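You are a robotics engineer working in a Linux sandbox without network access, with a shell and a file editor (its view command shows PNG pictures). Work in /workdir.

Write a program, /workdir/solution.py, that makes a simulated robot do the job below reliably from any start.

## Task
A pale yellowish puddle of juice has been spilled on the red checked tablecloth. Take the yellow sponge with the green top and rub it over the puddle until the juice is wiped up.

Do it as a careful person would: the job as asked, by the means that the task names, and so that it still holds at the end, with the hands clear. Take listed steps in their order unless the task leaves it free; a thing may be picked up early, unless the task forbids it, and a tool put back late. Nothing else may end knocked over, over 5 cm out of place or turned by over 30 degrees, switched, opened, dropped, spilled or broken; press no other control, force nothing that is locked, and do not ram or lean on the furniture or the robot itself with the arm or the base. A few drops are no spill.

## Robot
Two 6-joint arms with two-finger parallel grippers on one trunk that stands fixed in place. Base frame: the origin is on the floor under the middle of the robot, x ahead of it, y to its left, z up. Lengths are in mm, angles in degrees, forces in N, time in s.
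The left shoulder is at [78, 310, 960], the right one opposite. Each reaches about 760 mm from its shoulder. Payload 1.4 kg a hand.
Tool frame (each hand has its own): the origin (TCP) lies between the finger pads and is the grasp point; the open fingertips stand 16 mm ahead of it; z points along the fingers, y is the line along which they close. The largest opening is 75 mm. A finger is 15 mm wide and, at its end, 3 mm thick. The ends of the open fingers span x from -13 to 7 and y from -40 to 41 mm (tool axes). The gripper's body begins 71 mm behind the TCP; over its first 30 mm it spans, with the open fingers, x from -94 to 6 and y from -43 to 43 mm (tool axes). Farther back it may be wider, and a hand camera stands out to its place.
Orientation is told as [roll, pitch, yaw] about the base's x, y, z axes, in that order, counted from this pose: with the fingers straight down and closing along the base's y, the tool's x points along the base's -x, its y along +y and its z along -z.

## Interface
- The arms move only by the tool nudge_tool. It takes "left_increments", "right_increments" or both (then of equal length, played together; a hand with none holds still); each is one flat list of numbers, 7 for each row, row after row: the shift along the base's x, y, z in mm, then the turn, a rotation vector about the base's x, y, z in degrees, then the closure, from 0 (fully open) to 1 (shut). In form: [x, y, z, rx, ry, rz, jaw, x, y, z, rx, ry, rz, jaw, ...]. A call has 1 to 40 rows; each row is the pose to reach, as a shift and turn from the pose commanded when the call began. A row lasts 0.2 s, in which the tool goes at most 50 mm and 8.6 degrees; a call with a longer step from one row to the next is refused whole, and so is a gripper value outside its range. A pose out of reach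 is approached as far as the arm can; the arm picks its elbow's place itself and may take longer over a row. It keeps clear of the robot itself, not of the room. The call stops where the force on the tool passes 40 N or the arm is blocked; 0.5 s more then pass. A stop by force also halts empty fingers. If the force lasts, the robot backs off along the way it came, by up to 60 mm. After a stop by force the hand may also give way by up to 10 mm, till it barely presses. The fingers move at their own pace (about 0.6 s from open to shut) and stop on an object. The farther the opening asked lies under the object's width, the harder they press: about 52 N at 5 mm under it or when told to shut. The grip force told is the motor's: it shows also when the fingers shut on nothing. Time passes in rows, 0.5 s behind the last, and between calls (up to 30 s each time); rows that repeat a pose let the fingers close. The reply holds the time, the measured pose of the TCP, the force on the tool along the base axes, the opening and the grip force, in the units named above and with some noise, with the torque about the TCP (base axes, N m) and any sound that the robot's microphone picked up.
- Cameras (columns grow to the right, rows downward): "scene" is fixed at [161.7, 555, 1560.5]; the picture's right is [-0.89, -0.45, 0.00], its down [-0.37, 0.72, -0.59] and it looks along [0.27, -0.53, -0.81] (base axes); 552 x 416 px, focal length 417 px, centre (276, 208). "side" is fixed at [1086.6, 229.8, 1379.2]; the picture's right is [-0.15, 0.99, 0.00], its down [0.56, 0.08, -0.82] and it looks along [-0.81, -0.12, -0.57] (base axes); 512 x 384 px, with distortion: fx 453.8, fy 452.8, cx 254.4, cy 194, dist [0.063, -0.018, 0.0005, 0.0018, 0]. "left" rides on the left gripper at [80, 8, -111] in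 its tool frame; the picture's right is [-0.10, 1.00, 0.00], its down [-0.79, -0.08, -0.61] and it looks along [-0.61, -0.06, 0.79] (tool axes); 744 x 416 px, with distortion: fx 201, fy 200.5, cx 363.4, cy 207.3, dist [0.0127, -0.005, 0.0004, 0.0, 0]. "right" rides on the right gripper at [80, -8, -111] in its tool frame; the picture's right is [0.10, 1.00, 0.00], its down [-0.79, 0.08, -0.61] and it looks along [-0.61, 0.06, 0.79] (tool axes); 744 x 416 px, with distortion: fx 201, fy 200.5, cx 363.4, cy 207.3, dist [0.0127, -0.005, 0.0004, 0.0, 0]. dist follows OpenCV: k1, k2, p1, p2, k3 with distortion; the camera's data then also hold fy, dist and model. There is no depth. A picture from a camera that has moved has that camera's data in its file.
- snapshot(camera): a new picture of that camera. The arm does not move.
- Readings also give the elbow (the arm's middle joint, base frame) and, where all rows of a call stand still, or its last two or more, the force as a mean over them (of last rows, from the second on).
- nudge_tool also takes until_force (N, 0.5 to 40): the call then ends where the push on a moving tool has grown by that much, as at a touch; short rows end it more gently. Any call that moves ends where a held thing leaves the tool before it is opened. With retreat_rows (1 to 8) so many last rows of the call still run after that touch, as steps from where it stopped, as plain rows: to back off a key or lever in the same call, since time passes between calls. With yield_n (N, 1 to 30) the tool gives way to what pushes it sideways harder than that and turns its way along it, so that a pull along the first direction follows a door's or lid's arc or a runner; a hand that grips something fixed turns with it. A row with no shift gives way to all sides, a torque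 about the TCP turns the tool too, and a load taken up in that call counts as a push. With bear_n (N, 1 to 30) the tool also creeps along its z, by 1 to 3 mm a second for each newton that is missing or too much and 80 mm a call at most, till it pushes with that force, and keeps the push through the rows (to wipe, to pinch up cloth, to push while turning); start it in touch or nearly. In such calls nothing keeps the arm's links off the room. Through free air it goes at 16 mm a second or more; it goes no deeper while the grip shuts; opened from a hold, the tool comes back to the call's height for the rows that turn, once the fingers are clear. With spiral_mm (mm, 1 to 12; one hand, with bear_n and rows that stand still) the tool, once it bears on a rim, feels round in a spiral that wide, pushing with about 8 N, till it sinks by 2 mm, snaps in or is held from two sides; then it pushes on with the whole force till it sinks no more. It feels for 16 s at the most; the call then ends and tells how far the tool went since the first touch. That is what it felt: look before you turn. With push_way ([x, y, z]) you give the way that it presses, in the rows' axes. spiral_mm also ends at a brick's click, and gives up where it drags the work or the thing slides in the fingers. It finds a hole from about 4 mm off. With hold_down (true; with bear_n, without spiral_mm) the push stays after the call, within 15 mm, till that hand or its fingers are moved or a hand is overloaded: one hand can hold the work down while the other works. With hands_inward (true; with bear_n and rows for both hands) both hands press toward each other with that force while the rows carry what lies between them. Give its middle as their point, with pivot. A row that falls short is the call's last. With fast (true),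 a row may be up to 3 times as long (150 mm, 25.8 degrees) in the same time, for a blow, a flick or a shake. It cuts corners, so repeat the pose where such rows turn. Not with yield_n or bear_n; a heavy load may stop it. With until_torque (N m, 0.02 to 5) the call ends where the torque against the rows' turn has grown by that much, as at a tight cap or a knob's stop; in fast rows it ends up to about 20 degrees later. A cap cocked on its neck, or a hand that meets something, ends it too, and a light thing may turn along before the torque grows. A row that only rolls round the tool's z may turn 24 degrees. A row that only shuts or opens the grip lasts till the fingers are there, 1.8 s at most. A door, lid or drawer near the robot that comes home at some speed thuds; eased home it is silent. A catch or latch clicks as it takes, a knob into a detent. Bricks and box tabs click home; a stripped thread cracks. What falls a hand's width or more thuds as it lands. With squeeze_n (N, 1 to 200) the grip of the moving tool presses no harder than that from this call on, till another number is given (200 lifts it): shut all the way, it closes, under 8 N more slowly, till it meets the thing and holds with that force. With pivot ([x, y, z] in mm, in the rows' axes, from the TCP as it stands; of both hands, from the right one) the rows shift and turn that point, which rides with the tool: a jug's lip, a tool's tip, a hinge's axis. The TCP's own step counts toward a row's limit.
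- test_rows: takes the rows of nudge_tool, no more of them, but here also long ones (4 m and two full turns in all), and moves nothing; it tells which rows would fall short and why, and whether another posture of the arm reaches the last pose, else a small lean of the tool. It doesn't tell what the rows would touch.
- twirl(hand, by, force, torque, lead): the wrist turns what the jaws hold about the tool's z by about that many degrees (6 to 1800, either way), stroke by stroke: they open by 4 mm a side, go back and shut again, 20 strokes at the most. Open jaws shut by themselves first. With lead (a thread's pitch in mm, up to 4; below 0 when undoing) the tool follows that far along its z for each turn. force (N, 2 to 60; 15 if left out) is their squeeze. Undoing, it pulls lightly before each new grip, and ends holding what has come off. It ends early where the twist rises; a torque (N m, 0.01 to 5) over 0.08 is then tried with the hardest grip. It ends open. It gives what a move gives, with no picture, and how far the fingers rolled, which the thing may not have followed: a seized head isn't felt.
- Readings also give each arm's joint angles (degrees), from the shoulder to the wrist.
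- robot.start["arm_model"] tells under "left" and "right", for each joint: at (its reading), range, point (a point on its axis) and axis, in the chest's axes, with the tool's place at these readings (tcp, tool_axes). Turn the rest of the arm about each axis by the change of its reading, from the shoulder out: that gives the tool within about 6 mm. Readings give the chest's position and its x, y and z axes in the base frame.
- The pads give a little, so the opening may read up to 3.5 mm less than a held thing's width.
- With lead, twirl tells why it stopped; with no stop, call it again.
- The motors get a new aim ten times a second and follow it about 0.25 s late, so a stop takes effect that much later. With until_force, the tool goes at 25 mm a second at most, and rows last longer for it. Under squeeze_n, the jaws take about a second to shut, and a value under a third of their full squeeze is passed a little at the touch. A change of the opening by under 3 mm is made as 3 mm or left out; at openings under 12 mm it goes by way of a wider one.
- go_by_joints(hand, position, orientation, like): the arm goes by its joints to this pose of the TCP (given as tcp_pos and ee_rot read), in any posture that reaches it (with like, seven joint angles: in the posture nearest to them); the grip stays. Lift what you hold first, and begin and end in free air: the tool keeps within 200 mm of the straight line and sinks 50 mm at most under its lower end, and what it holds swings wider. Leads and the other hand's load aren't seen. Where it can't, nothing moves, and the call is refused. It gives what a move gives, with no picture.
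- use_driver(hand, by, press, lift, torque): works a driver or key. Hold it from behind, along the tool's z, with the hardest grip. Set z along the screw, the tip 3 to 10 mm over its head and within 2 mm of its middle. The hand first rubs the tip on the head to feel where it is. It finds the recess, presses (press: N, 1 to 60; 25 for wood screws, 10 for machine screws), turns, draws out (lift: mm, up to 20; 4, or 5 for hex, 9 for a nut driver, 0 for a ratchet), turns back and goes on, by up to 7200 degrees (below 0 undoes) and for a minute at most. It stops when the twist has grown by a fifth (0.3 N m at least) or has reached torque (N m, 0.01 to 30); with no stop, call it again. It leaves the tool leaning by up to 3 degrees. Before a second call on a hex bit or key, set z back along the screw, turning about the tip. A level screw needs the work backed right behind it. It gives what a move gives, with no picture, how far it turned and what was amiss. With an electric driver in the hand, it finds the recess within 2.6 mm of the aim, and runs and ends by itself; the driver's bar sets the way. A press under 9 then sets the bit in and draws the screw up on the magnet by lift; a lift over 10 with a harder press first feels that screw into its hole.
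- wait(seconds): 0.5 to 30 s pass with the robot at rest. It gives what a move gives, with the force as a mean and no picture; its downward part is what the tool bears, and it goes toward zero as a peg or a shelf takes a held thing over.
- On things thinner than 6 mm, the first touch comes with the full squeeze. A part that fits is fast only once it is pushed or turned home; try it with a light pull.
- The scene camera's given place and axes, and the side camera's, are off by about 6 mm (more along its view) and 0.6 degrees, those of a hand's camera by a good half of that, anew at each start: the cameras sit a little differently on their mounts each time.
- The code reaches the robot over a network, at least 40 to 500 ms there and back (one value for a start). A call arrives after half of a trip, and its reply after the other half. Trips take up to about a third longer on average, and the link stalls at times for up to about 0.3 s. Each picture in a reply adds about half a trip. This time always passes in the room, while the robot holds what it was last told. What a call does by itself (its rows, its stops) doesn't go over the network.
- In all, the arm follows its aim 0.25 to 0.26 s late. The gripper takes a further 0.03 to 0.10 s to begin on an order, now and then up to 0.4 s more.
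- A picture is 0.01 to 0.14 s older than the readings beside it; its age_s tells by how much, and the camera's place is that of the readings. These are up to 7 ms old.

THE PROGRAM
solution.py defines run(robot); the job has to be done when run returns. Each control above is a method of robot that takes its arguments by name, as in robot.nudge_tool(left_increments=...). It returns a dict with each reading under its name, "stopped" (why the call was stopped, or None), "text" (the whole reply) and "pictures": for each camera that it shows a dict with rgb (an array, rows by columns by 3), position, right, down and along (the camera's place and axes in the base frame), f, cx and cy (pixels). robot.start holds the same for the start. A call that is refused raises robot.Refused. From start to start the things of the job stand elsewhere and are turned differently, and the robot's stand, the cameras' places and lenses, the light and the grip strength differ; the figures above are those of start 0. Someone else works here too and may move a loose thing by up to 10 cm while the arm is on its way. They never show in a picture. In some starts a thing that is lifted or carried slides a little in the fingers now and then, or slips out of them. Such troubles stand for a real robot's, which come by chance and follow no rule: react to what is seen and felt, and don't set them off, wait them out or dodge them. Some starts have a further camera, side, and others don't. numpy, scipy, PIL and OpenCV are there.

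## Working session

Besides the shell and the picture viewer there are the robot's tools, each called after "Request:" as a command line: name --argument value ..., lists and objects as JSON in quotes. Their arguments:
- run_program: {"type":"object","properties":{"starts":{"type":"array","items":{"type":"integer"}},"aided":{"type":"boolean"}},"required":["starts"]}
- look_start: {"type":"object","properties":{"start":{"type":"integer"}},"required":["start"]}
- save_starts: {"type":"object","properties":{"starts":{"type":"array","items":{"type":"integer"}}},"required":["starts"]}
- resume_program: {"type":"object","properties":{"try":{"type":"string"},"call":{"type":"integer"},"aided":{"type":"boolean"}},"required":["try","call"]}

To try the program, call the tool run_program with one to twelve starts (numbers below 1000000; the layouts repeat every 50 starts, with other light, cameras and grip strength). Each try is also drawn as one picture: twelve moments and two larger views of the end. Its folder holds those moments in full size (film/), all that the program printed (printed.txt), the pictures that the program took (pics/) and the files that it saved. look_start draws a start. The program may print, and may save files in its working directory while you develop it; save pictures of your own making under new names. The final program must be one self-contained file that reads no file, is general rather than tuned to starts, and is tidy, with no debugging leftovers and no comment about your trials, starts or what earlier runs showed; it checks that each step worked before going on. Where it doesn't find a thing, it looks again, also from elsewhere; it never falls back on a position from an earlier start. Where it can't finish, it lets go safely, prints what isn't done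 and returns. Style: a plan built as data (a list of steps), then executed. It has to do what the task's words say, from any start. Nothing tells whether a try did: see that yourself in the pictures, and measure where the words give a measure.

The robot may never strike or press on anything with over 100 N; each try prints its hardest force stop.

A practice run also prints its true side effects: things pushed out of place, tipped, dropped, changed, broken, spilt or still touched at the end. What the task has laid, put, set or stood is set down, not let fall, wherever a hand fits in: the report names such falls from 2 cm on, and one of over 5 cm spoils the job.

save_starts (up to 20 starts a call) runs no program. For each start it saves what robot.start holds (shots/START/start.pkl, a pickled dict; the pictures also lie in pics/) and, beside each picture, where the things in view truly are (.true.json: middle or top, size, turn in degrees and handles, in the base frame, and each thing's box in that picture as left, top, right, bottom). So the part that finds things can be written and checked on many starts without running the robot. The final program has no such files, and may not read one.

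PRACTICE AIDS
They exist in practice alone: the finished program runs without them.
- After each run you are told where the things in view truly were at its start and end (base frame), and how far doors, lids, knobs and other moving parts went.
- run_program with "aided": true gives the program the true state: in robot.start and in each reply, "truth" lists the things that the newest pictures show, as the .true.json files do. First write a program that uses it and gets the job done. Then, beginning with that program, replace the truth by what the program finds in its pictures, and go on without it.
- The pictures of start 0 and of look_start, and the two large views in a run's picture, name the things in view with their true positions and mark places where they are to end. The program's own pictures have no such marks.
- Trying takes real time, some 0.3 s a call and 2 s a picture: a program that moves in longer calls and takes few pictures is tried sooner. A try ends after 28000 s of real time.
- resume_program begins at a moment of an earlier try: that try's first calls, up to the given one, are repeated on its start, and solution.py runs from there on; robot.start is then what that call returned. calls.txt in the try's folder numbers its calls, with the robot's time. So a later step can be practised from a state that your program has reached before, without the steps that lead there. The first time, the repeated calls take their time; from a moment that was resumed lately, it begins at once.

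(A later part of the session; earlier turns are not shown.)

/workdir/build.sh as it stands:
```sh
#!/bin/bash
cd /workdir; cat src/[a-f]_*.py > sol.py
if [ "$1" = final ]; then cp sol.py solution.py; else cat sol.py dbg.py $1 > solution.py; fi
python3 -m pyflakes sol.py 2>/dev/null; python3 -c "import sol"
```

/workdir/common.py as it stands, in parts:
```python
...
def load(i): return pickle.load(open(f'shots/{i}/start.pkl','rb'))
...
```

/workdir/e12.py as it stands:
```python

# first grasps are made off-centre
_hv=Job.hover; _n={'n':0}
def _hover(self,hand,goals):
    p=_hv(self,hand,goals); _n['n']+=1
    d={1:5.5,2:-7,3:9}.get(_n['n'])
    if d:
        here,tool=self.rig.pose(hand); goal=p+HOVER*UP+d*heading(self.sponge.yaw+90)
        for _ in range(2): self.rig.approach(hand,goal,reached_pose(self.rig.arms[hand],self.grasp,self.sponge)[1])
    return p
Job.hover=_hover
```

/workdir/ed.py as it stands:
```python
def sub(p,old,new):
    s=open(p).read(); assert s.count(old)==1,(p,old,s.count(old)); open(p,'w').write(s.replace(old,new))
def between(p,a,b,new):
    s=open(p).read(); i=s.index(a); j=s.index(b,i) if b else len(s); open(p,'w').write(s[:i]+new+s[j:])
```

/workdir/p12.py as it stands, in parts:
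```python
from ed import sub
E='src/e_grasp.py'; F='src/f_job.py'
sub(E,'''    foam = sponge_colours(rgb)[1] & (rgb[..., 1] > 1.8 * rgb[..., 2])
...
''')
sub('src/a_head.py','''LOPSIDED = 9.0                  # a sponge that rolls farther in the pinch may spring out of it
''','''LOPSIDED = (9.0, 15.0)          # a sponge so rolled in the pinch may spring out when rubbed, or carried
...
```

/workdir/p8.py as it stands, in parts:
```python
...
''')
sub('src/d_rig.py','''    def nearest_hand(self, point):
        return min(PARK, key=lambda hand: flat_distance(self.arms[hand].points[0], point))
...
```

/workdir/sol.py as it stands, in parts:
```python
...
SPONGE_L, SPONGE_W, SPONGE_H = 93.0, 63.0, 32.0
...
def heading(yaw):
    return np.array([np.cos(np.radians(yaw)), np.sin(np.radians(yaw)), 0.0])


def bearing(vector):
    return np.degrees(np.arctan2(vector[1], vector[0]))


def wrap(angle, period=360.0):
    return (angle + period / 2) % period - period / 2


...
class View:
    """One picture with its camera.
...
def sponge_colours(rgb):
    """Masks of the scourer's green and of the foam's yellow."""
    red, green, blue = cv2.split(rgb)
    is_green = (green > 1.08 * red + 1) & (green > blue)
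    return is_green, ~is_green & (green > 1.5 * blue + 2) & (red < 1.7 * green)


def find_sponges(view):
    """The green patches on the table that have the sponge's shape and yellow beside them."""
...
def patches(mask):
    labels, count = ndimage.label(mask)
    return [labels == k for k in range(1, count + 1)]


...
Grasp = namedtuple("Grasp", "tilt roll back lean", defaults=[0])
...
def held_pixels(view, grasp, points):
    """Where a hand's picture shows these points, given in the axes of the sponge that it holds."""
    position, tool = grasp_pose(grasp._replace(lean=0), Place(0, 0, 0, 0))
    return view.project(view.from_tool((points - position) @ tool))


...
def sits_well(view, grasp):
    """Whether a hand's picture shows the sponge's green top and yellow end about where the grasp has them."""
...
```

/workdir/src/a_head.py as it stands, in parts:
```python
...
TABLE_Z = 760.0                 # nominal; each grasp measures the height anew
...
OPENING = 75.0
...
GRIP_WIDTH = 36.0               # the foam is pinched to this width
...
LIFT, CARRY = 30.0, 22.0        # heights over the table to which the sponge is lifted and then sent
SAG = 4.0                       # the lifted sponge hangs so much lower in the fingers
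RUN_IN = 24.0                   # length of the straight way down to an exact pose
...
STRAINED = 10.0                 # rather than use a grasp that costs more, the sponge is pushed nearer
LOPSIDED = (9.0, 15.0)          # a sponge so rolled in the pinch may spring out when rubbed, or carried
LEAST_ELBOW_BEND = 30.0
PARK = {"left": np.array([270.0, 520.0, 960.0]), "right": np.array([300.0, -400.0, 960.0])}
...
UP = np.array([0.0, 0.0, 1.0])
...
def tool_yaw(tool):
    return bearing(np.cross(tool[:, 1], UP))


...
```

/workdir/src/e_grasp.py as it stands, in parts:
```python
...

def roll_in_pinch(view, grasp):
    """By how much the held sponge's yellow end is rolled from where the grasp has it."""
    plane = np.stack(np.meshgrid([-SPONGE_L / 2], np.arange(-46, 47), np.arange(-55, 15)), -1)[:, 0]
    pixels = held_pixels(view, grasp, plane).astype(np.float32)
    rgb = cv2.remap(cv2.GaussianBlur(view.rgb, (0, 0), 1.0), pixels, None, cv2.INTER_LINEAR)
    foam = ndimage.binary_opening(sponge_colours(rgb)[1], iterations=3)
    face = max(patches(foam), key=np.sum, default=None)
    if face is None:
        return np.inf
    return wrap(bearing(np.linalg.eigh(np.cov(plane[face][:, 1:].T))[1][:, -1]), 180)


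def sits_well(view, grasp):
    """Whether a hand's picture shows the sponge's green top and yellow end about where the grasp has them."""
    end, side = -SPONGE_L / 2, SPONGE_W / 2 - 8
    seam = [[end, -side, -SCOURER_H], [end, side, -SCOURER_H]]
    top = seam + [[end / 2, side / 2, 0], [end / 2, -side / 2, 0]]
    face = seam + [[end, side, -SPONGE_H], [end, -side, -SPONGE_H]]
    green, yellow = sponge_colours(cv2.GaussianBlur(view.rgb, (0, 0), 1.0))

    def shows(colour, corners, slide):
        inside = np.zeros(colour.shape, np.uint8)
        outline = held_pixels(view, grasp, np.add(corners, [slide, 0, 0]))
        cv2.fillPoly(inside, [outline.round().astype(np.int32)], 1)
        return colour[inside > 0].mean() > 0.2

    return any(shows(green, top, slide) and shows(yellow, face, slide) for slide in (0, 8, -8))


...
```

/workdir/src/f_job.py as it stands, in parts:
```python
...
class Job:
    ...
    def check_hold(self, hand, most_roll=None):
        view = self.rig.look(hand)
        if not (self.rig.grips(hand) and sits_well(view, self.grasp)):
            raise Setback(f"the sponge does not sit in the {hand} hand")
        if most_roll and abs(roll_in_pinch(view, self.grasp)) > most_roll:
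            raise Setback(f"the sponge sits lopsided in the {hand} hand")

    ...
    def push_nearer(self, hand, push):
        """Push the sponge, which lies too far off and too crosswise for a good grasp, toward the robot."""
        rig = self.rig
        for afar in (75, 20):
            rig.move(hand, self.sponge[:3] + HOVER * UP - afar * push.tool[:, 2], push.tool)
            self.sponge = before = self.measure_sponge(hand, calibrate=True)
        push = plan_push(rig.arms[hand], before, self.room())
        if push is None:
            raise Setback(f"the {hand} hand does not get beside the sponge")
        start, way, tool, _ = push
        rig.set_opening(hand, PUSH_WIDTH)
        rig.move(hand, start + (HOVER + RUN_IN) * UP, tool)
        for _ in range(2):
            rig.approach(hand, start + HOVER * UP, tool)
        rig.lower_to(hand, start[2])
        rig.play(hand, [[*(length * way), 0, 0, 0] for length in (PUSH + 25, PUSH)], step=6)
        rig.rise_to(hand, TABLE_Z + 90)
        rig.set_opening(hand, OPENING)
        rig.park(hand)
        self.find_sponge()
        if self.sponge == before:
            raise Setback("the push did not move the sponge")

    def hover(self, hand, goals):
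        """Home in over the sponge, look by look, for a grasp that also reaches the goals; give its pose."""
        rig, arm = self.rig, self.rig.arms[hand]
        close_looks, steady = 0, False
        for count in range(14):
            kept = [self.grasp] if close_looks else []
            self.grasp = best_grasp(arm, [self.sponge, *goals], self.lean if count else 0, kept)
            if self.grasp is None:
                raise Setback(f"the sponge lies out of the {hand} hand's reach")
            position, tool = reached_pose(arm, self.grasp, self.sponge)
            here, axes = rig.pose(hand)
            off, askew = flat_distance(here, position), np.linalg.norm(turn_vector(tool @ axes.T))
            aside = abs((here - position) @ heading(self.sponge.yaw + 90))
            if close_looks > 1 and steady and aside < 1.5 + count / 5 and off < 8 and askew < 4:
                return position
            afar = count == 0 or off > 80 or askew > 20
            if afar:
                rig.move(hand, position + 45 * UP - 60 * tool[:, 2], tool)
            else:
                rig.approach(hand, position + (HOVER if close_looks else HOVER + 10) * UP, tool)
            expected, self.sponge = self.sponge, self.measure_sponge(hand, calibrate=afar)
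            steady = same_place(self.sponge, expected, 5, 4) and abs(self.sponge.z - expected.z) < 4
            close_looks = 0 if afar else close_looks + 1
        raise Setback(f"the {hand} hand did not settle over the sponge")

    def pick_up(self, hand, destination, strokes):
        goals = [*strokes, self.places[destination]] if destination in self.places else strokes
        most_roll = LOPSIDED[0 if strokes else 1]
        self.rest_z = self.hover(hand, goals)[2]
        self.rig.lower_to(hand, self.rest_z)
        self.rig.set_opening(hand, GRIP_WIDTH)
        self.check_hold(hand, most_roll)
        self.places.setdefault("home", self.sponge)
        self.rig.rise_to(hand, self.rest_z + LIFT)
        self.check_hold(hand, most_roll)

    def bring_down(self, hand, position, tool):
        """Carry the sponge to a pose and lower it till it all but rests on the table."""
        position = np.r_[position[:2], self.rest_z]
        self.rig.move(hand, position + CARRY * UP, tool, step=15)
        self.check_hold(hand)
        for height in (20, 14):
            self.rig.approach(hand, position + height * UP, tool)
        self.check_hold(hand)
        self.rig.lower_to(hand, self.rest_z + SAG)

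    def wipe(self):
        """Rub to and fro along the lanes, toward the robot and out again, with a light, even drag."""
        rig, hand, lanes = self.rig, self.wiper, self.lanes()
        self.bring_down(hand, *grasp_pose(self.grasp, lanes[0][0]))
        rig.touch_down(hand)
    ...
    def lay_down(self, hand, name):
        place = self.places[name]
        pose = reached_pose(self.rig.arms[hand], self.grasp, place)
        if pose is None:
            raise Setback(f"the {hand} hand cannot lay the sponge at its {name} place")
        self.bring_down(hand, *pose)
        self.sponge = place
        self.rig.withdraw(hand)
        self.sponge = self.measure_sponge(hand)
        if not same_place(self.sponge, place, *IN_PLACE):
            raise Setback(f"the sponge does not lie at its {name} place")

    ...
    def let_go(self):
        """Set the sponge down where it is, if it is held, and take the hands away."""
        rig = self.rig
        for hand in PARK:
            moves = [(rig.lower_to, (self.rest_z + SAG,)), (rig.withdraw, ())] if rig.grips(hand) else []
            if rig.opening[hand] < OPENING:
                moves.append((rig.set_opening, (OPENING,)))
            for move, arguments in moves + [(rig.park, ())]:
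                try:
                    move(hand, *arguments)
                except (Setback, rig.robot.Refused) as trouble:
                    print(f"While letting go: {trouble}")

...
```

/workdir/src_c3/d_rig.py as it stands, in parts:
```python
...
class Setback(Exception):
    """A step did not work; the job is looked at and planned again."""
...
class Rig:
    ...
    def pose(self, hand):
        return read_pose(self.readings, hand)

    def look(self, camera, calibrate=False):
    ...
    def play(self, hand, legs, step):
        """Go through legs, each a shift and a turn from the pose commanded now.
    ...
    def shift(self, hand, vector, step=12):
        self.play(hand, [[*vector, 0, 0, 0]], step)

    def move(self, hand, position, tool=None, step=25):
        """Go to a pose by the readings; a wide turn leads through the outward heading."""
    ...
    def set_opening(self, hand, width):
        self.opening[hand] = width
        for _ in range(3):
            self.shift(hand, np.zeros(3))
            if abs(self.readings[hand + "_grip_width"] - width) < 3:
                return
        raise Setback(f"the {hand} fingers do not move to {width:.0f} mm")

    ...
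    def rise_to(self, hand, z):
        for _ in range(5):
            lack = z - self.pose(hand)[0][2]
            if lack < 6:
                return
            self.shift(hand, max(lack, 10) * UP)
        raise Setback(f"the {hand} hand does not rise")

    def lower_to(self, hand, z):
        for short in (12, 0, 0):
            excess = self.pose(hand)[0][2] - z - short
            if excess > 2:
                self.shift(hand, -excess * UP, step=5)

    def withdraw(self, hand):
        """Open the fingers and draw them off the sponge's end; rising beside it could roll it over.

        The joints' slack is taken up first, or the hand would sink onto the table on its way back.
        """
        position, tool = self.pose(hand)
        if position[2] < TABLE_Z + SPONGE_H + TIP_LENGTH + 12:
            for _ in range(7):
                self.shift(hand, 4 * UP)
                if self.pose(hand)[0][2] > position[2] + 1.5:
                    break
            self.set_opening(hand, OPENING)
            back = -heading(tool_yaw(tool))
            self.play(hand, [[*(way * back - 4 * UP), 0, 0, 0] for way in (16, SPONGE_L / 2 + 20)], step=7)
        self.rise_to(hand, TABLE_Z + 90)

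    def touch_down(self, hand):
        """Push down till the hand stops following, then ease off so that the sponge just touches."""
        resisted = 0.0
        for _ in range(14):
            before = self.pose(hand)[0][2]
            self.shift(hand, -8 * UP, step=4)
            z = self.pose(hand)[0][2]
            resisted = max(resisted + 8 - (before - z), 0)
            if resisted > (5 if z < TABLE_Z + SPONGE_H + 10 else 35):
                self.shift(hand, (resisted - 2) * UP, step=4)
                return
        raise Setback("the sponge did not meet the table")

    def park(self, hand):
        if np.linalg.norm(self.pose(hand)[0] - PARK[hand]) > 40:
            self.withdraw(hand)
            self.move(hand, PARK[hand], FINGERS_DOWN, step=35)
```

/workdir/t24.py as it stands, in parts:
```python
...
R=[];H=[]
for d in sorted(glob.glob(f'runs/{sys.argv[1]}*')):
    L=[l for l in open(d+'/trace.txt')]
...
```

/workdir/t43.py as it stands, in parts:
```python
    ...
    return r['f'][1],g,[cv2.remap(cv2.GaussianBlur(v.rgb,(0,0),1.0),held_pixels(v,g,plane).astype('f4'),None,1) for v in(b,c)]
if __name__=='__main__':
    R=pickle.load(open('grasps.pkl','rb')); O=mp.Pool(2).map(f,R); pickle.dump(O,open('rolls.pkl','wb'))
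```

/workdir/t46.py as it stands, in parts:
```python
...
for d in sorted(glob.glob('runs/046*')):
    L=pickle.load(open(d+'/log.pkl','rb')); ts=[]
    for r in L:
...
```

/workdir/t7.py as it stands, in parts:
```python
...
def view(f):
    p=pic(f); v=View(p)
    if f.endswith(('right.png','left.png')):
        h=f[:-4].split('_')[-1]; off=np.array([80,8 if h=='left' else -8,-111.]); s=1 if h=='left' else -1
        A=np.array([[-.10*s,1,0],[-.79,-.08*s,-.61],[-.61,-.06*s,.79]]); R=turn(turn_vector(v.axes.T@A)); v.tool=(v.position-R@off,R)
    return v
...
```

View /workdir/m.png

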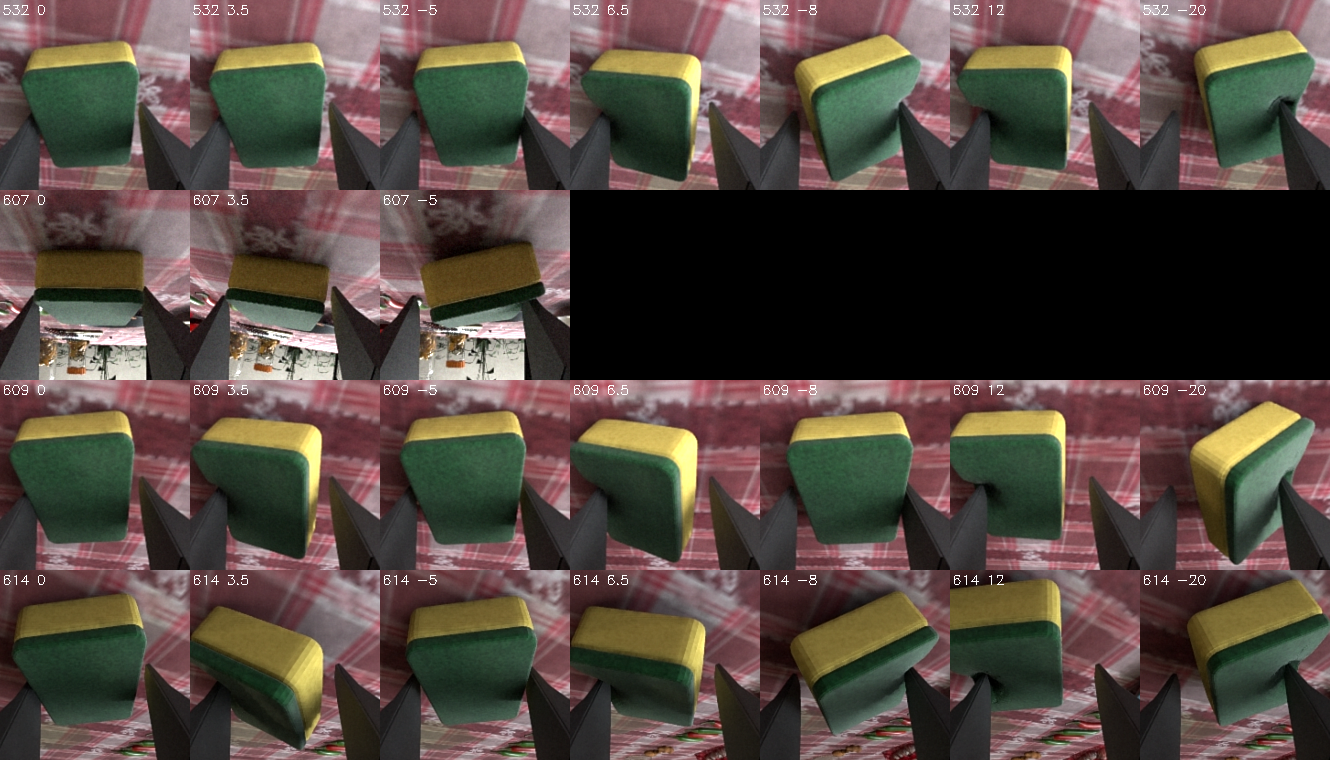

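```bash
cd /workdir && grep "^\[" runs/046_start609/trace.txt | sed -n 8,30p | cut -c1-150; cat > t47.py <<'EOF'
import re,glob,numpy as np,sys
from sol import *
out=[]
for d in sorted(x for a in sys.argv[1:] for x in glob.glob(f'runs/{a}*/trace.txt')):
    L=[l for l in open(d) if l.startswith('[')]; seq=[]
    for l in L:
        m=re.match(r'\[.*?\] approach (\w+) (\[.*?\]) .*@(\[.*?\]) (\[.*?\])',l)
        if m: 
            t,p,r=map(lambda s:np.array(eval(s)),m.groups()[1:]); side=heading(r[2]+90); seq.append((p-t)@side); last=p
        elif 'lower_to' in l and seq and 'g7' in l:
            p=np.array(eval(re.search(r'@(\[.*?\])',l).group(1))); out.append((len(seq),seq[-1],(p-last)@side,d[5:-10],np.round(seq,1))); seq=[]
        elif 'measure_sponge' not in l: seq=[]
P=[0,2,10,25,50,75,90,98,100]
for k in range(3): print(np.percentile([o[k] for o in out],P).round(1))
print(len(out),np.percentile([o[1]+o[2] for o in out],P).round(1))
for o in sorted(out,key=lambda o:-o[0])[:10]: print(o[3],o[4],round(o[2],1))
for o in sorted(out,key=lambda o:-abs(o[1]+o[2]))[:10]: print(o[3],o[4],round(o[2],1))
EOF
python3 t47.py 02 03 041 042
```

```text
[10.5] find_puddle -> (18120, [544.0, -145.0, 760.0])  
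[10.5] find_sponge -> P(547,258,792.0,-77)  
[15.4] move left [544.0, 269.7, 890.1] .. ->  @[545.3, 270.3, 895.1] [0.5, -10.3, -76.7] F[-0.9, -0.2, -0.1] g75.1/0.0 
[15.4] measure_sponge left -> P(546,243,795.6,-77)  
[18.4] approach left [545.5, 244.0, 842.1] .. ->  @[544.5, 243.5, 844.8] [0.1, -10.4, -77.4] F[-9.7, 2.7, 0.1] g75.1/0.0 
[18.4] measure_sponge left -> P(546,244,794.7,-77)  
[20.8] approach left [545.5, 245.4, 831.3] .. ->  @[547.5, 245.5, 831.8] [0.1, -10.3, -76.6] F[-1.6, 0.5, 1.8] g75.1/0.1 
[20.8] measure_sponge left -> P(546,244,794.4,-77)  
[24.3] lower_to left 788.9 ->  @[547.6, 245.1, 788.8] [0.1, -10.3, -76.7] F[0.5, -0.4, 1.8] g75.1/0.0 
[27.2] measure_sponge left -> P(545,244,795.3,-77)  
[28.8] move left [542.5, 255.3, 893.4] .. ->  @[543.6, 252.9, 894.7] [0.3, -10.0, -76.6] F[5.9, -1.2, -1.1] g75.1/0.0 
[28.8] measure_sponge left -> P(546,245,795.8,-77)  
[32.0] approach left [546.5, 246.3, 842.9] .. ->  @[550.0, 249.4, 856.3] [1.5, -10.5, -77.2] F[-4.3, 0.1, -0.2] g75.1/0.1 
[32.0] measure_sponge left -> P(546,244,794.7,-77)  
[34.1] approach left [546.4, 245.1, 831.8] .. ->  @[548.3, 244.6, 833.3] [0.1, -10.0, -76.9] F[0.2, -0.1, 1.1] g75.1/0.0 
[34.1] measure_sponge left -> P(545,244,794.2,-77)  
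[36.7] approach left [545.7, 245.0, 831.3] .. ->  @[545.2, 245.7, 832.2] [0.1, -10.0, -76.5] F[-0.4, 0.0, 2.7] g75.1/0.1 
[36.7] measure_sponge left -> P(545,243,794.3,-77)  
[39.3] approach left [549.1, 245.7, 831.4] .. ->  @[547.8, 245.3, 831.9] [-0.2, -9.9, -76.9] F[0.5, -0.3, 1.5] g75.1/0.0 
[41.6] approach left [549.1, 245.7, 831.4] .. ->  @[549.5, 245.3, 829.8] [0.2, -10.1, -76.8] F[4.4, -0.4, 2.2] g75.1/0.1 
[45.7] lower_to left 789.4 ->  @[545.2, 245.1, 788.3] [-0.9, -9.7, -76.4] F[-1.7, 0.2, 3.5] g75.1/0.1 
[48.4] measure_sponge left -> P(546,244,795.3,-77)  
[49.9] move left [543.6, 255.6, 893.4] .. ->  @[544.5, 253.5, 894.0] [0.0, -9.9, -77.4] F[-1.0, 0.0, -1.5] g75.1/0.0 
[2. 2. 2. 2. 2. 2. 3. 4. 4.]
[-2.6 -2.  -1.2 -0.7 -0.2  0.5  1.1  1.7  2.3]
[-3.6 -2.8 -1.7 -1.1 -0.5  0.   0.5  1.4  3.5]
200 [-4.1 -3.5 -2.2 -1.5 -0.6  0.3  0.9  1.8  3. ]
021_start26 [ 0.1  3.4 -3.4 -1.3] 1.2
033_start33 [ 1.3  3.1 -2.8  0.7] -2.7
035_start33 [ 1.9  3.4 -2.7  0.5] -2.5
035_start333 [ 4.  -2.1  2.6 -2.1] -1.4
041_start582 [ 2.3 -3.9  3.8 -0.2] -1.3
020_start112320 [-4.8  1.4 -0.2] 0.9
020_start223424 [ 1.1 -2.6 -0. ] -1.3
020_start789012 [-0.3  3.  -1.1] 0.1
033_start33 [ 3.  -1.7 -2. ] -2.1
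034_start133 [14.8 -2.7  0.1] -0.3
033_start33 [ 3.  -1.7 -2. ] -2.1
034_start233 [ 6.2 -0.5] -3.5
020_start890114 [ 1.6 -1.2] -2.8
037_start33 [ 5.3 -0.1] -3.6
035_start333 [ 4.  -2.1  2.6 -2.1] -1.4
035_start33 [ 6.5 -1.8 -2.6] -0.8
042_start632 [ 8.1 -1.4] -1.9
029_start5 [ 1.4 -0. ] -3.2
038_start7 [-0.1  1.7] 1.3
038_start57 [-0.1  1.4] 1.6
```

```bash
cd /workdir && cat > t48.py <<'EOF'
from sol import *
import pickle,glob,sys
def mk(d):
    v=View.__new__(View); v.__dict__.update(d); v.rgb=v.rgb.astype('f4'); return v
def endface(view,grasp):
    plane=np.stack(np.meshgrid([-SPONGE_L/2],np.arange(-60,61),np.arange(-55,25)),-1)[:,0]
    pixels=held_pixels(view,grasp,plane).astype(np.float32)
    rgb=cv2.remap(cv2.GaussianBlur(view.rgb,(0,0),1.0),pixels,None,cv2.INTER_LINEAR)
    foam=ndimage.binary_opening(sponge_colours(rgb)[1],iterations=3)
    face=max(patches(foam),key=np.sum,default=None); p=plane[face][:,1:]
    return np.round([wrap(bearing(np.linalg.eigh(np.cov(p.T))[1][:,-1]),180),*p.mean(0),*np.sqrt(12*np.linalg.eigvalsh(np.cov(p.T)))],1)
if __name__=='__main__':
  for d in sorted(glob.glob(f'runs/{sys.argv[1]}*')):
    for r in pickle.load(open(d+'/log.pkl','rb')):
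        g=Grasp(*r['grasp']); v=mk(r['views'][1]); print(d[-3:],r['d'],g[:3],endface(v,g),sits_well(v,g),len(find_sponges(v)))
EOF
python3 t48.py 046
```

```text
532 0 (10, -1, 0) [ -0.2  -0.1 -18.4  23.6  57.3] True 1
532 3.5 (10, -1, 0) [  0.2  -1.5 -17.5  23.3  56.6] True 1
532 -5 (10, -1, 0) [  0.2   5.1 -18.   22.9  56.6] True 1
532 6.5 (10, -1, 0) [ 19.3  -2.2 -10.1  23.4  59.1] True 0
532 -8 (10, -1, 0) [-30.4   5.7 -12.3  30.7  63.7] True 0
532 12 (10, -1, 0) [  9.9  -6.6 -17.   25.3  58.5] True 1
532 -20 (10, -1, 0) [-18.9  15.8 -20.6  31.   61.4] True 1
607 0 (40, -6, 16) [  0.2   1.9 -19.9  24.6  60.1] True 1
607 3.5 (40, -12, 26) [  1.9   0.8 -16.7  24.   59.3] True 1
607 -5 (40, -6, 16) [-14.6   8.4 -17.5  28.   62.8] True 1
609 0 (10, -1, 0) [  1.8  -2.7 -20.8  26.6  61. ] True 1
609 3.5 (10, -2, 0) [ 24.5  -2.4 -10.9  26.6  64.7] True 0
609 -5 (10, -1, 0) [  0.7   2.9 -18.4  25.8  59.9] True 1
609 6.5 (10, -1, 0) [31.  -4.7 -7.4 26.9 65.9] True 0
609 -8 (10, -1, 0) [  3.1   5.9 -17.4  26.   59.7] True 1
609 12 (10, -1, 0) [ 12.5 -11.3 -24.6  30.   63.6] True 1
609 -20 (10, -1, 0) [-50.6  15.9  -8.8  29.2  69.2] True 0
614 0 (25, 1, 0) [ -1.3  -3.9 -24.   23.4  61.3] True 1
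614 3.5 (25, 1, 0) [37.1 -8.9 -5.8 26.5 67.6] False 0
614 -5 (25, 1, 0) [ -0.2   1.9 -21.8  22.6  59.4] True 1
614 6.5 (30, 1, 0) [ 19.8  -8.1 -15.3  26.4  63.7] True 0
614 -8 (30, 1, 0) [-23.1   5.6 -14.   27.6  63.8] True 0
614 12 (25, 1, 0) [  2.6 -21.9 -35.5  34.1  70.5] True 1
614 -20 (25, 1, 0) [-21.1  13.5 -20.8  29.9  65.3] True 0
```

```bash
cd /workdir && cat > p13.py <<'EOF'
from ed import sub
A='src/a_head.py'; D='src/d_rig.py'; E='src/e_grasp.py'; F='src/f_job.py'
s=open(E).read(); a=s.index('def roll_in_pinch'); b=s.index('def sits_well')
s=s[:a]+'''def lies_square(view, grasp, most_roll):
    """Whether a hand's picture shows the sponge's yellow end level and midway between the fingers."""
    plane = np.stack(np.meshgrid([-SPONGE_L / 2], np.arange(-60, 61), np.arange(-55, 25)), -1)[:, 0]
    pixels = held_pixels(view, grasp, plane).astype(np.float32)
    rgb = cv2.remap(cv2.GaussianBlur(view.rgb, (0, 0), 1.0), pixels, None, cv2.INTER_LINEAR)
    faces = patches(ndimage.binary_opening(sponge_colours(rgb)[1], iterations=3))
    if not faces:
        return False
    face = plane[max(faces, key=np.sum)][:, 1:]
    roll = wrap(bearing(np.linalg.eigh(np.cov(face.T))[1][:, -1]), 180)
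    return abs(roll) < most_roll and abs(face[:, 0].mean()) < 10


'''+s[b:]; open(E,'w').write(s)
sub(A,'''LOPSIDED = (9.0, 15.0)          # a sponge so rolled in the pinch may spring out when rubbed, or carried
''','''MOST_ROLL = {"straddled": 7.0, "rubbed": 9.0, "carried": 14.0}  # of the sponge against the fingers
''')
s=open(D).read(); a=s.index('    def withdraw'); b=s.index('    def touch_down')
s=s[:a]+'''    def open_up(self, hand):
        """Open the fingers with the joints' slack taken up, or the hand would sink when it draws back."""
        z = self.pose(hand)[0][2]
        for _ in range(7):
            self.shift(hand, 4 * UP)
            if self.pose(hand)[0][2] > z + 1.5:
                break
        self.set_opening(hand, OPENING)

    def draw_back(self, hand):
        back = -heading(tool_yaw(self.pose(hand)[1]))
        self.play(hand, [[*(way * back - 4 * UP), 0, 0, 0] for way in (16, SPONGE_L / 2 + 20)], step=7)

'''+s[b:]; open(D,'w').write(s)
sub(D,'''            self.withdraw(hand)
            self.move(hand, PARK''','''            self.rise_to(hand, CLEAR_Z)
            self.move(hand, PARK''')
sub(A,'''SAG = 4.0 ''','''CLEAR_Z = TABLE_Z + 90          # from this height up, an empty hand passes over the sponge
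SAG = 4.0 ''')
sub(F,'''        rig.rise_to(hand, TABLE_Z + 90)
''','''        rig.rise_to(hand, CLEAR_Z)
''')
sub(F,'''        if most_roll and abs(roll_in_pinch(view, self.grasp)) > most_roll:
''','''        if most_roll and not lies_square(view, self.grasp, most_roll):
''')
s=open(F).read(); a=s.index('    def pick_up'); b=s.index('    def bring_down')
s=s[:a]+'''    def pick_up(self, hand, destination, strokes):
        rig, most_roll = self.rig, MOST_ROLL["rubbed" if strokes else "carried"]
        goals = [*strokes, self.places[destination]] if destination in self.places else strokes
        self.rest_z = self.hover(hand, goals)[2]
        rig.lower_to(hand, self.rest_z)
        if not lies_square(rig.look(hand), self.grasp, MOST_ROLL["straddled"]):
            raise Setback(f"the {hand} fingers did not get to both sides of the sponge")
        rig.set_opening(hand, GRIP_WIDTH)
        self.check_hold(hand, most_roll)
        self.places.setdefault("home", self.sponge)
        rig.rise_to(hand, self.rest_z + LIFT)
        self.check_hold(hand, most_roll)

    def release(self, hand):
        """Draw the fingers off the sponge's end, for rising beside it could roll it over.

        A finger that lies on it would drag it over, and so is lifted straight off.
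        """
        rig = self.rig
        rig.open_up(hand)
        if lies_square(rig.look(hand), self.grasp, MOST_ROLL["rubbed"]):
            rig.draw_back(hand)
        rig.rise_to(hand, CLEAR_Z)

'''+s[b:]; open(F,'w').write(s)
sub(F,'''        self.rig.withdraw(hand)
''','''        self.release(hand)
''')
sub(F,'''[(rig.lower_to, (self.rest_z + SAG,)), (rig.withdraw, ())]''','''[(rig.lower_to, (self.rest_z + SAG,)), (self.release, ())]''')
sub(F,'aside < 1.5 + count / 5','aside < 0.9 + count / 5')
s=open('dbg.py').read(); s=s[:s.index('_rip=')].replace('withdraw','open_up draw_back')
s+='''_ls=lies_square
def lies_square(view,grasp,most):
    import sys
    plane=np.stack(np.meshgrid([-SPONGE_L/2],np.arange(-60,61),np.arange(-55,25)),-1)[:,0]
    rgb=cv2.remap(cv2.GaussianBlur(view.rgb,(0,0),1.0),held_pixels(view,grasp,plane).astype(np.float32),None,1)
    f=patches(ndimage.binary_opening(sponge_colours(rgb)[1],iterations=3)); m=(99,99)
    if f: p=plane[max(f,key=np.sum)][:,1:]; m=wrap(bearing(np.linalg.eigh(np.cov(p.T))[1][:,-1]),180),p[:,0].mean()
    r=_ls(view,grasp,most); print('   ROLL',sys._getframe(1).f_code.co_name,round(m[0],1),round(m[1],1),r,tuple(grasp),file=_log,flush=True); return r
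'''
open('dbg.py','w').write(s)
EOF
python3 p13.py; grep -n withdraw src/*.py; ./build.sh e12.py
```

```text
(no output)
```

Request:
run_program --starts '[532,607,614,609,626,625]'

```text
start 532: the program ran to its end; ended at 257 s after 164 calls; force stops 0; side effects: none; picture: runs/047_start532/film.png
truly, at the start (base frame, mm): sponge middle [486.0, 86.0, 776.0]
truly, at the end (base frame, mm): sponge middle [480.0, 90.0, 776.0]; white lid middle [705.0, -335.0, 875.0], turned -90.0 degrees; empty jar middle [705.0, -335.0, 819.0], turned -90.0 degrees
Setback: the right fingers did not get to both sides of the sponge
Setback: the right fingers did not get to both sides of the sponge
Done: the juice is wiped up and the sponge is laid down

start 607: the program ran to its end; ended at 268 s after 178 calls; force stops 0; side effects: none; picture: runs/047_start607/film.png
truly, at the start (base frame, mm): sponge middle [642.0, 13.0, 776.0]
truly, at the end (base frame, mm): sponge middle [635.0, 17.0, 776.0]
Setback: the right fingers did not get to both sides of the sponge
Setback: the right fingers did not get to both sides of the sponge
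Done: the juice is wiped up and the sponge is laid down

start 614: the program ran to its end; ended at 327 s after 175 calls; force stops 0; side effects: none; picture: runs/047_start614/film.png
truly, at the start (base frame, mm): sponge middle [565.0, 71.0, 776.0]
truly, at the end (base frame, mm): sponge middle [563.0, 73.0, 776.0]
Setback: the left fingers did not get to both sides of the sponge
Setback: the right fingers did not get to both sides of the sponge
Done: the juice is wiped up and the sponge is laid down

start 609: the program ran to its end; ended at 249 s after 170 calls; force stops 0; side effects: none; picture: runs/047_start609/film.png
truly, at the start (base frame, mm): sponge middle [544.0, 246.0, 776.0]; chilli middle [708.0, -84.0, 763.0], turned -93.0 degrees; chilli middle [709.0, -123.0, 763.0], turned -95.0 degrees; chilli middle [709.0, -151.0, 764.0], turned -90.0 degrees; chilli middle [709.0, -53.0, 764.0], turned -90.0 degrees; chilli middle [708.0, -185.0, 763.0], turned -89.0 degrees; turmeric slice middle [697.0, 36.0, 767.0], turned 50.0 degrees; lemon wedge middle [721.0, 532.0, 770.0], turned -85.0 degrees
truly, at the end (base frame, mm): sponge middle [539.0, 244.0, 776.0]; white lid middle [705.0, -435.0, 875.0], turned -90.0 degrees; empty jar middle [705.0, -435.0, 819.0], turned -90.0 degrees; turmeric root middle [698.0, -331.0, 768.0], turned -90.0 degrees
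Setback: the left fingers did not get to both sides of the sponge
Setback: the right fingers did not get to both sides of the sponge
Done: the juice is wiped up and the sponge is laid down

start 626: the program ran to its end; ended at 164 s after 92 calls; force stops 0; side effects: none; picture: runs/047_start626/film.png
truly, at the start (base frame, mm): sponge middle [436.0, 122.0, 776.0]
truly, at the end (base frame, mm): sponge middle [431.0, 115.0, 776.0]; white lid middle [705.0, -335.0, 875.0], turned -90.0 degrees; empty jar middle [705.0, -335.0, 819.0], turned -90.0 degrees
Setback: the right fingers did not get to both sides of the sponge
Done: the juice is wiped up and the sponge is laid down

start 625: the program ran to its end; ended at 259 s after 171 calls; force stops 0; side effects: none; picture: runs/047_start625/film.png
truly, at the start (base frame, mm): sponge middle [635.0, 302.0, 776.0]
truly, at the end (base frame, mm): sponge middle [633.0, 303.0, 776.0]
Setback: the right fingers did not get to both sides of the sponge
Setback: the right fingers did not get to both sides of the sponge
Done: the juice is wiped up and the sponge is laid down
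```

```bash
cd /workdir && for d in runs/047*; do echo $d $(grep -h "ROLL" $d/trace.txt | awk '{printf "%s:%s/%s%s ", substr($2,1,1),$3,$4,($5=="True"?"":"!")}'); done
```

```text
runs/047_start532 p:0.5/-3.8 c:2.2/0.7 c:4.3/0.8 r:-2.6/0.4 p:-28.4/11.1! p:28.7/-12.4! p:-1.0/1.5 c:-1.1/-1.1 c:-0.3/-1.2 r:-0.5/-0.8 p:1.4/-0.7 c:3.1/0.6 c:2.5/1.0 r:4.9/1.5
runs/047_start607 p:-0.0/-3.3 c:2.0/-0.2 c:3.9/-0.7 r:-0.2/0.1 p:-46.3/15.1! p:19.8/-12.3! p:-0.6/-1.2 c:-1.2/-0.4 c:-1.3/-0.3 r:-0.3/-0.5 p:1.2/0.8 c:2.4/-0.2 c:3.2/-0.2 r:-0.3/0.4
runs/047_start609 p:18.2/-4.5! p:0.4/4.5 c:1.0/0.5 c:1.8/0.7 r:-1.7/0.2 p:25.8/-9.4! p:-0.8/-0.7 c:-2.4/-0.8 c:-0.8/-0.6 r:-0.7/-0.6 p:1.0/-0.3 c:1.2/0.3 c:1.0/0.5 r:3.9/1.2
runs/047_start614 p:12.9/-7.5! p:0.1/4.1 c:-1.1/-0.6 c:-1.5/-0.3 r:-3.6/-0.1 p:25.5/-12.9! p:-0.3/0.4 c:-0.6/-1.2 c:-0.3/-0.7 r:1.2/-0.4 p:0.4/3.4 c:1.9/0.7 c:-0.3/-0.1 r:4.8/-0.1
runs/047_start625 p:1.0/-4.7 c:1.8/-0.2 c:1.8/0.1 r:1.1/-0.1 p:-30.7/11.7! p:19.0/-11.8! p:-0.4/-0.5 c:-0.8/-0.9 c:0.1/-1.0 r:-0.8/-0.9 p:1.1/2.4 c:2.9/1.1 c:3.1/1.0 r:0.5/0.4
runs/047_start626 p:-31.6/9.8! p:0.7/-5.0 c:0.9/-0.4 c:0.5/-0.7 r:-2.5/-1.0
```

```bash
cd /workdir && python3 - <<'EOF'
from ed import sub
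sub('src/a_head.py','''MOST_ROLL = {"straddled": 7.0, "rubbed": 9.0, "carried": 14.0}  # of the sponge against the fingers
''','''# How far the sponge may be rolled against the fingers, by what is to be done with it next.
MOST_ROLL = {"pinch": 7.0, "rub": 9.0, "carry": 14.0, "leave": 11.0}
''')
F='src/f_job.py'
sub(F,'MOST_ROLL["rubbed" if strokes else "carried"]','MOST_ROLL["rub" if strokes else "carry"]')
sub(F,'MOST_ROLL["straddled"]','MOST_ROLL["pinch"]')
sub(F,'MOST_ROLL["rubbed"]','MOST_ROLL["leave"]')
EOF
for k in 4 5 6 7 8; do echo "--- e$k"; head -c 1300 e$k.py; done
```

```text
--- e4
import pickle
def run(robot):
    rig=Rig(robot)
    tr=[t for t in robot.start['truth'] if t['name']=='sponge'][0]['centre']
    sp=find_sponges(rig.look('scene'))[0]
    gs=[g for g in (best_grasp(rig,h,sp.top,sp.yaw) for h in PARK) if g]
    g=min(gs,key=grasp_cost); h=g.hand; print(g,tr)
    rig.park('left' if h=='right' else 'right')
    top=np.array([*sp.top[:2],792.])
    p,R=grasp_pose(g,top)
    rig.move(h,p+45*UP-60*R[:,2],R)
    V=[]
    def look(tag):
        v=rig.look(h,calibrate=True); V.append(v.__dict__)
        s=min(find_sponges(v),key=lambda s:flat_distance(s.top,top))
        print(tag,rig.pose(h)[0],'top',s.top.round(1),round(s.yaw,1),s.lean.round(1),round(s.misfit,2),rig.offsets[h].round(1)); return s
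    s=look('hi')
    for k,hh in enumerate((55,HOVER,HOVER)):
        g=g._replace(yaw=g.yaw+wrap(s.yaw-g.yaw,180))
        p,R=grasp_pose(g,s.top); rig.move(h,p+hh*UP,R,step=12); s=look(f'lo{k}')
    p,R=grasp_pose(g,s.top)
    rig.move(h,p+10*UP,step=8); rig.move(h,p,step=8); print('aim',p.round(1),'at',rig.pose(h)[0]); look('at')
    for k in range(3):
        rig.shift(h,-8*UP,step=4); print('down',rig.pose(h)[0],rig.readings[h+'_wrist_force'])
    print('table by sight',round(s.top[2]-32,1),'by touch',round(min(rig.pose(h)[0][2]+(rig.pose(h)[1]@[5,y,16])[--- e5

def run(robot):
    rig=Rig(robot); h='left'
    rig.park(h); rig.park('right')
    rig.move(h,np.array([620,233,930.]),tool_axes(66,40,-4))
    r=robot.test_rows(left_increments=[0,0,0,0,0,0,0]); print(list(r.keys()))
    def watch(tag,n=5):
        R=rig.readings; t0=R['clock']; out=[R]
        for _ in range(n):
            R=robot.snapshot(camera='side') if n==7 else robot.wait(seconds=0.5); out.append(R)
        rig.readings=R; e=np.array(R[h+'_tcp_pos'])
        print(tag,e,' '.join(f"{q['clock']-t0:.1f}:{(np.array(q[h+'_tcp_pos'])-e).round().astype(int).tolist()}" for q in out[:-1]),np.round(R[h+'_wrist_force']))
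    watch('arrive',5)
    def go(v,prof):
        rig.readings=robot.nudge_tool(left_increments=[float(x) for s in prof for x in (*(np.array(v)*s),0,0,0,0)])
    def sm(n): t=np.arange(1,n+1)/n; return t-np.sin(2*np.pi*t)/(2*np.pi)
    for name,prof in (('lin2',[.5,1]),('lin5',np.arange(1,6)/5),('sm6',sm(6)),('sm10',sm(10))):
        for v in ([0,0,-20],[0,0,-20],[0,0,40]):
            go(v,prof); watch(f'{name} {v}',3)
    for v in ([0,0,-30],[3,0,0],[3,0,0],[3,0,0],[-3,0,0],[-3,0,0],[-3,0,0],[0,3,0],[0,3,0],[0,3,0],[0,-3,0],[0,-3,0],[0,-3,0],[-25,-50,0],[25,50,0]):
        go(v,sm(8)); watch(f'sm8 {v}',1)
--- e6

# fault injection, chosen from the start's own readings so that it is repeatable
_run=run
class _Faulty:
    def __init__(s,robot,mode):
        s.r=robot; s.mode=mode; s.Refused=robot.Refused; s.start=dict(robot.start); s.n=0; s.done=False
        if mode in('noside','blind'): s.start['pictures']={k:v for k,v in robot.start['pictures'].items() if k!='side'}
    def snapshot(s,camera):
        r=s.r.snapshot(camera=camera)
        if s.mode=='blind' and camera=='scene': r['pictures'][camera]['rgb']=r['pictures'][camera]['rgb']*0+90
        return r
    def nudge_tool(s,**k):
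        (key,rows),=k.items(); a=np.array(rows).reshape(-1,7)
        if not s.done and a[0,6]>0.3 and len(a)>=5 and np.hypot(*a[-1,:2])>60:
            s.n+=1
            if s.n=={'carry':1,'wipe':3,'back':10}.get(s.mode):
                s.done=True; print('INJECT drop'); h=len(a)//2; a[h:,6]=0
                r=s.r.nudge_tool(**{key:a.ravel().tolist()})
                r=s.r.nudge_tool(**{key:[0,0,0,0,0,0,a[0,6]]}); return r
        return s.r.nudge_tool(**k)
MODES=['noside','blind','carry','wipe','back','stale']
def run(robot):
    key=round(robot.start['left_tcp_pos'][0]*10+robot.start['right_tcp_pos'][1]*10)
    mode=MODES[key%len(MODES)]; print('MODE',mode)
    if mode=='stale':
        f=Job.find_spo--- e7

def run(robot):
    job=Job(robot); job.survey()
    for k in range(2):
        try: job.draw_nearer('left')
        except Setback as e: print(e)
        print(np.round(job.sponge))
    job.let_go()
--- e8

def run(robot):
    job=Job(robot); job.survey()
    hand=job.rig.nearest_hand(job.sponge); far=job.sponge.x>600 and abs(job.sponge.y)<60
    if far and abs(job.sponge.yaw)<60:
        # lay it crosswise first
        for yaw in(80,-80,70,-70):
          for x in(600,590,580,570):
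            job.places['t']=place_at((x,job.sponge.y+20),yaw)
            h,c=job.carrier([job.sponge,job.places['t']])
            if c<np.inf: break
          if c<np.inf: break
        job.pick_up(h,'t',()); job.lay_down(h,'t'); job.park(h); del job.places['home']
    print('before',hand,np.round(job.sponge))
    try: job.push_nearer(hand)
    except Setback as e: print(e); job.let_go()
    print('after',np.round(job.sponge))
```

```bash
cd /workdir && cat > e14.py <<'EOF'

# fault injection: the fingers open for a moment (a slip) at a chosen phase, or part-open (a slide)
_run=run
class _Faulty:
    def __init__(s,robot,mode):
        s.r=robot; s.mode=mode; s.Refused=robot.Refused; s.start=robot.start; s.n=0; s.done=False; s.snapshot=robot.snapshot
    def nudge_tool(s,**k):
        import sys
        (key,rows),=k.items(); a=np.array(rows).reshape(-1,7)
        names=[]; f=sys._getframe()
        while f: names.append(f.f_code.co_name); f=f.f_back
        m=s.mode.split('-')[0]
        hit={'lift':'rise_to' in names and 'pick_up' in names,'carry':'bring_down' in names and 'move' in names,
             'wipe':'wipe' in names and 'bring_down' not in names and len(a)>6,'back':'lay_down' in names and 'move' in names and 'right' in key}[m]
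        if not s.done and a[0,6]>0.3 and hit:
            s.n+=1
            if s.n==(2 if m=='wipe' else 1):
                s.done=True; print('INJECT',s.mode); h=len(a)//2; c=a[0,6]
                a[h:,6]=0.1
                r=s.r.nudge_tool(**{key:a.ravel().tolist()})
                return s.r.nudge_tool(**{key:[0,0,0,0,0,0,c]}) if s.mode.endswith('shut') else r
        return s.r.nudge_tool(**k)
MODES=['lift-shut','carry-shut','wipe-shut','back-shut','carry','wipe']
def run(robot):
    key=round(robot.start['left_tcp_pos'][0]*10+robot.start['right_tcp_pos'][1]*10)
    _run(_Faulty(robot,MODES[key%len(MODES)]))
EOF
./build.sh e14.py
```

```text
(no output)
```

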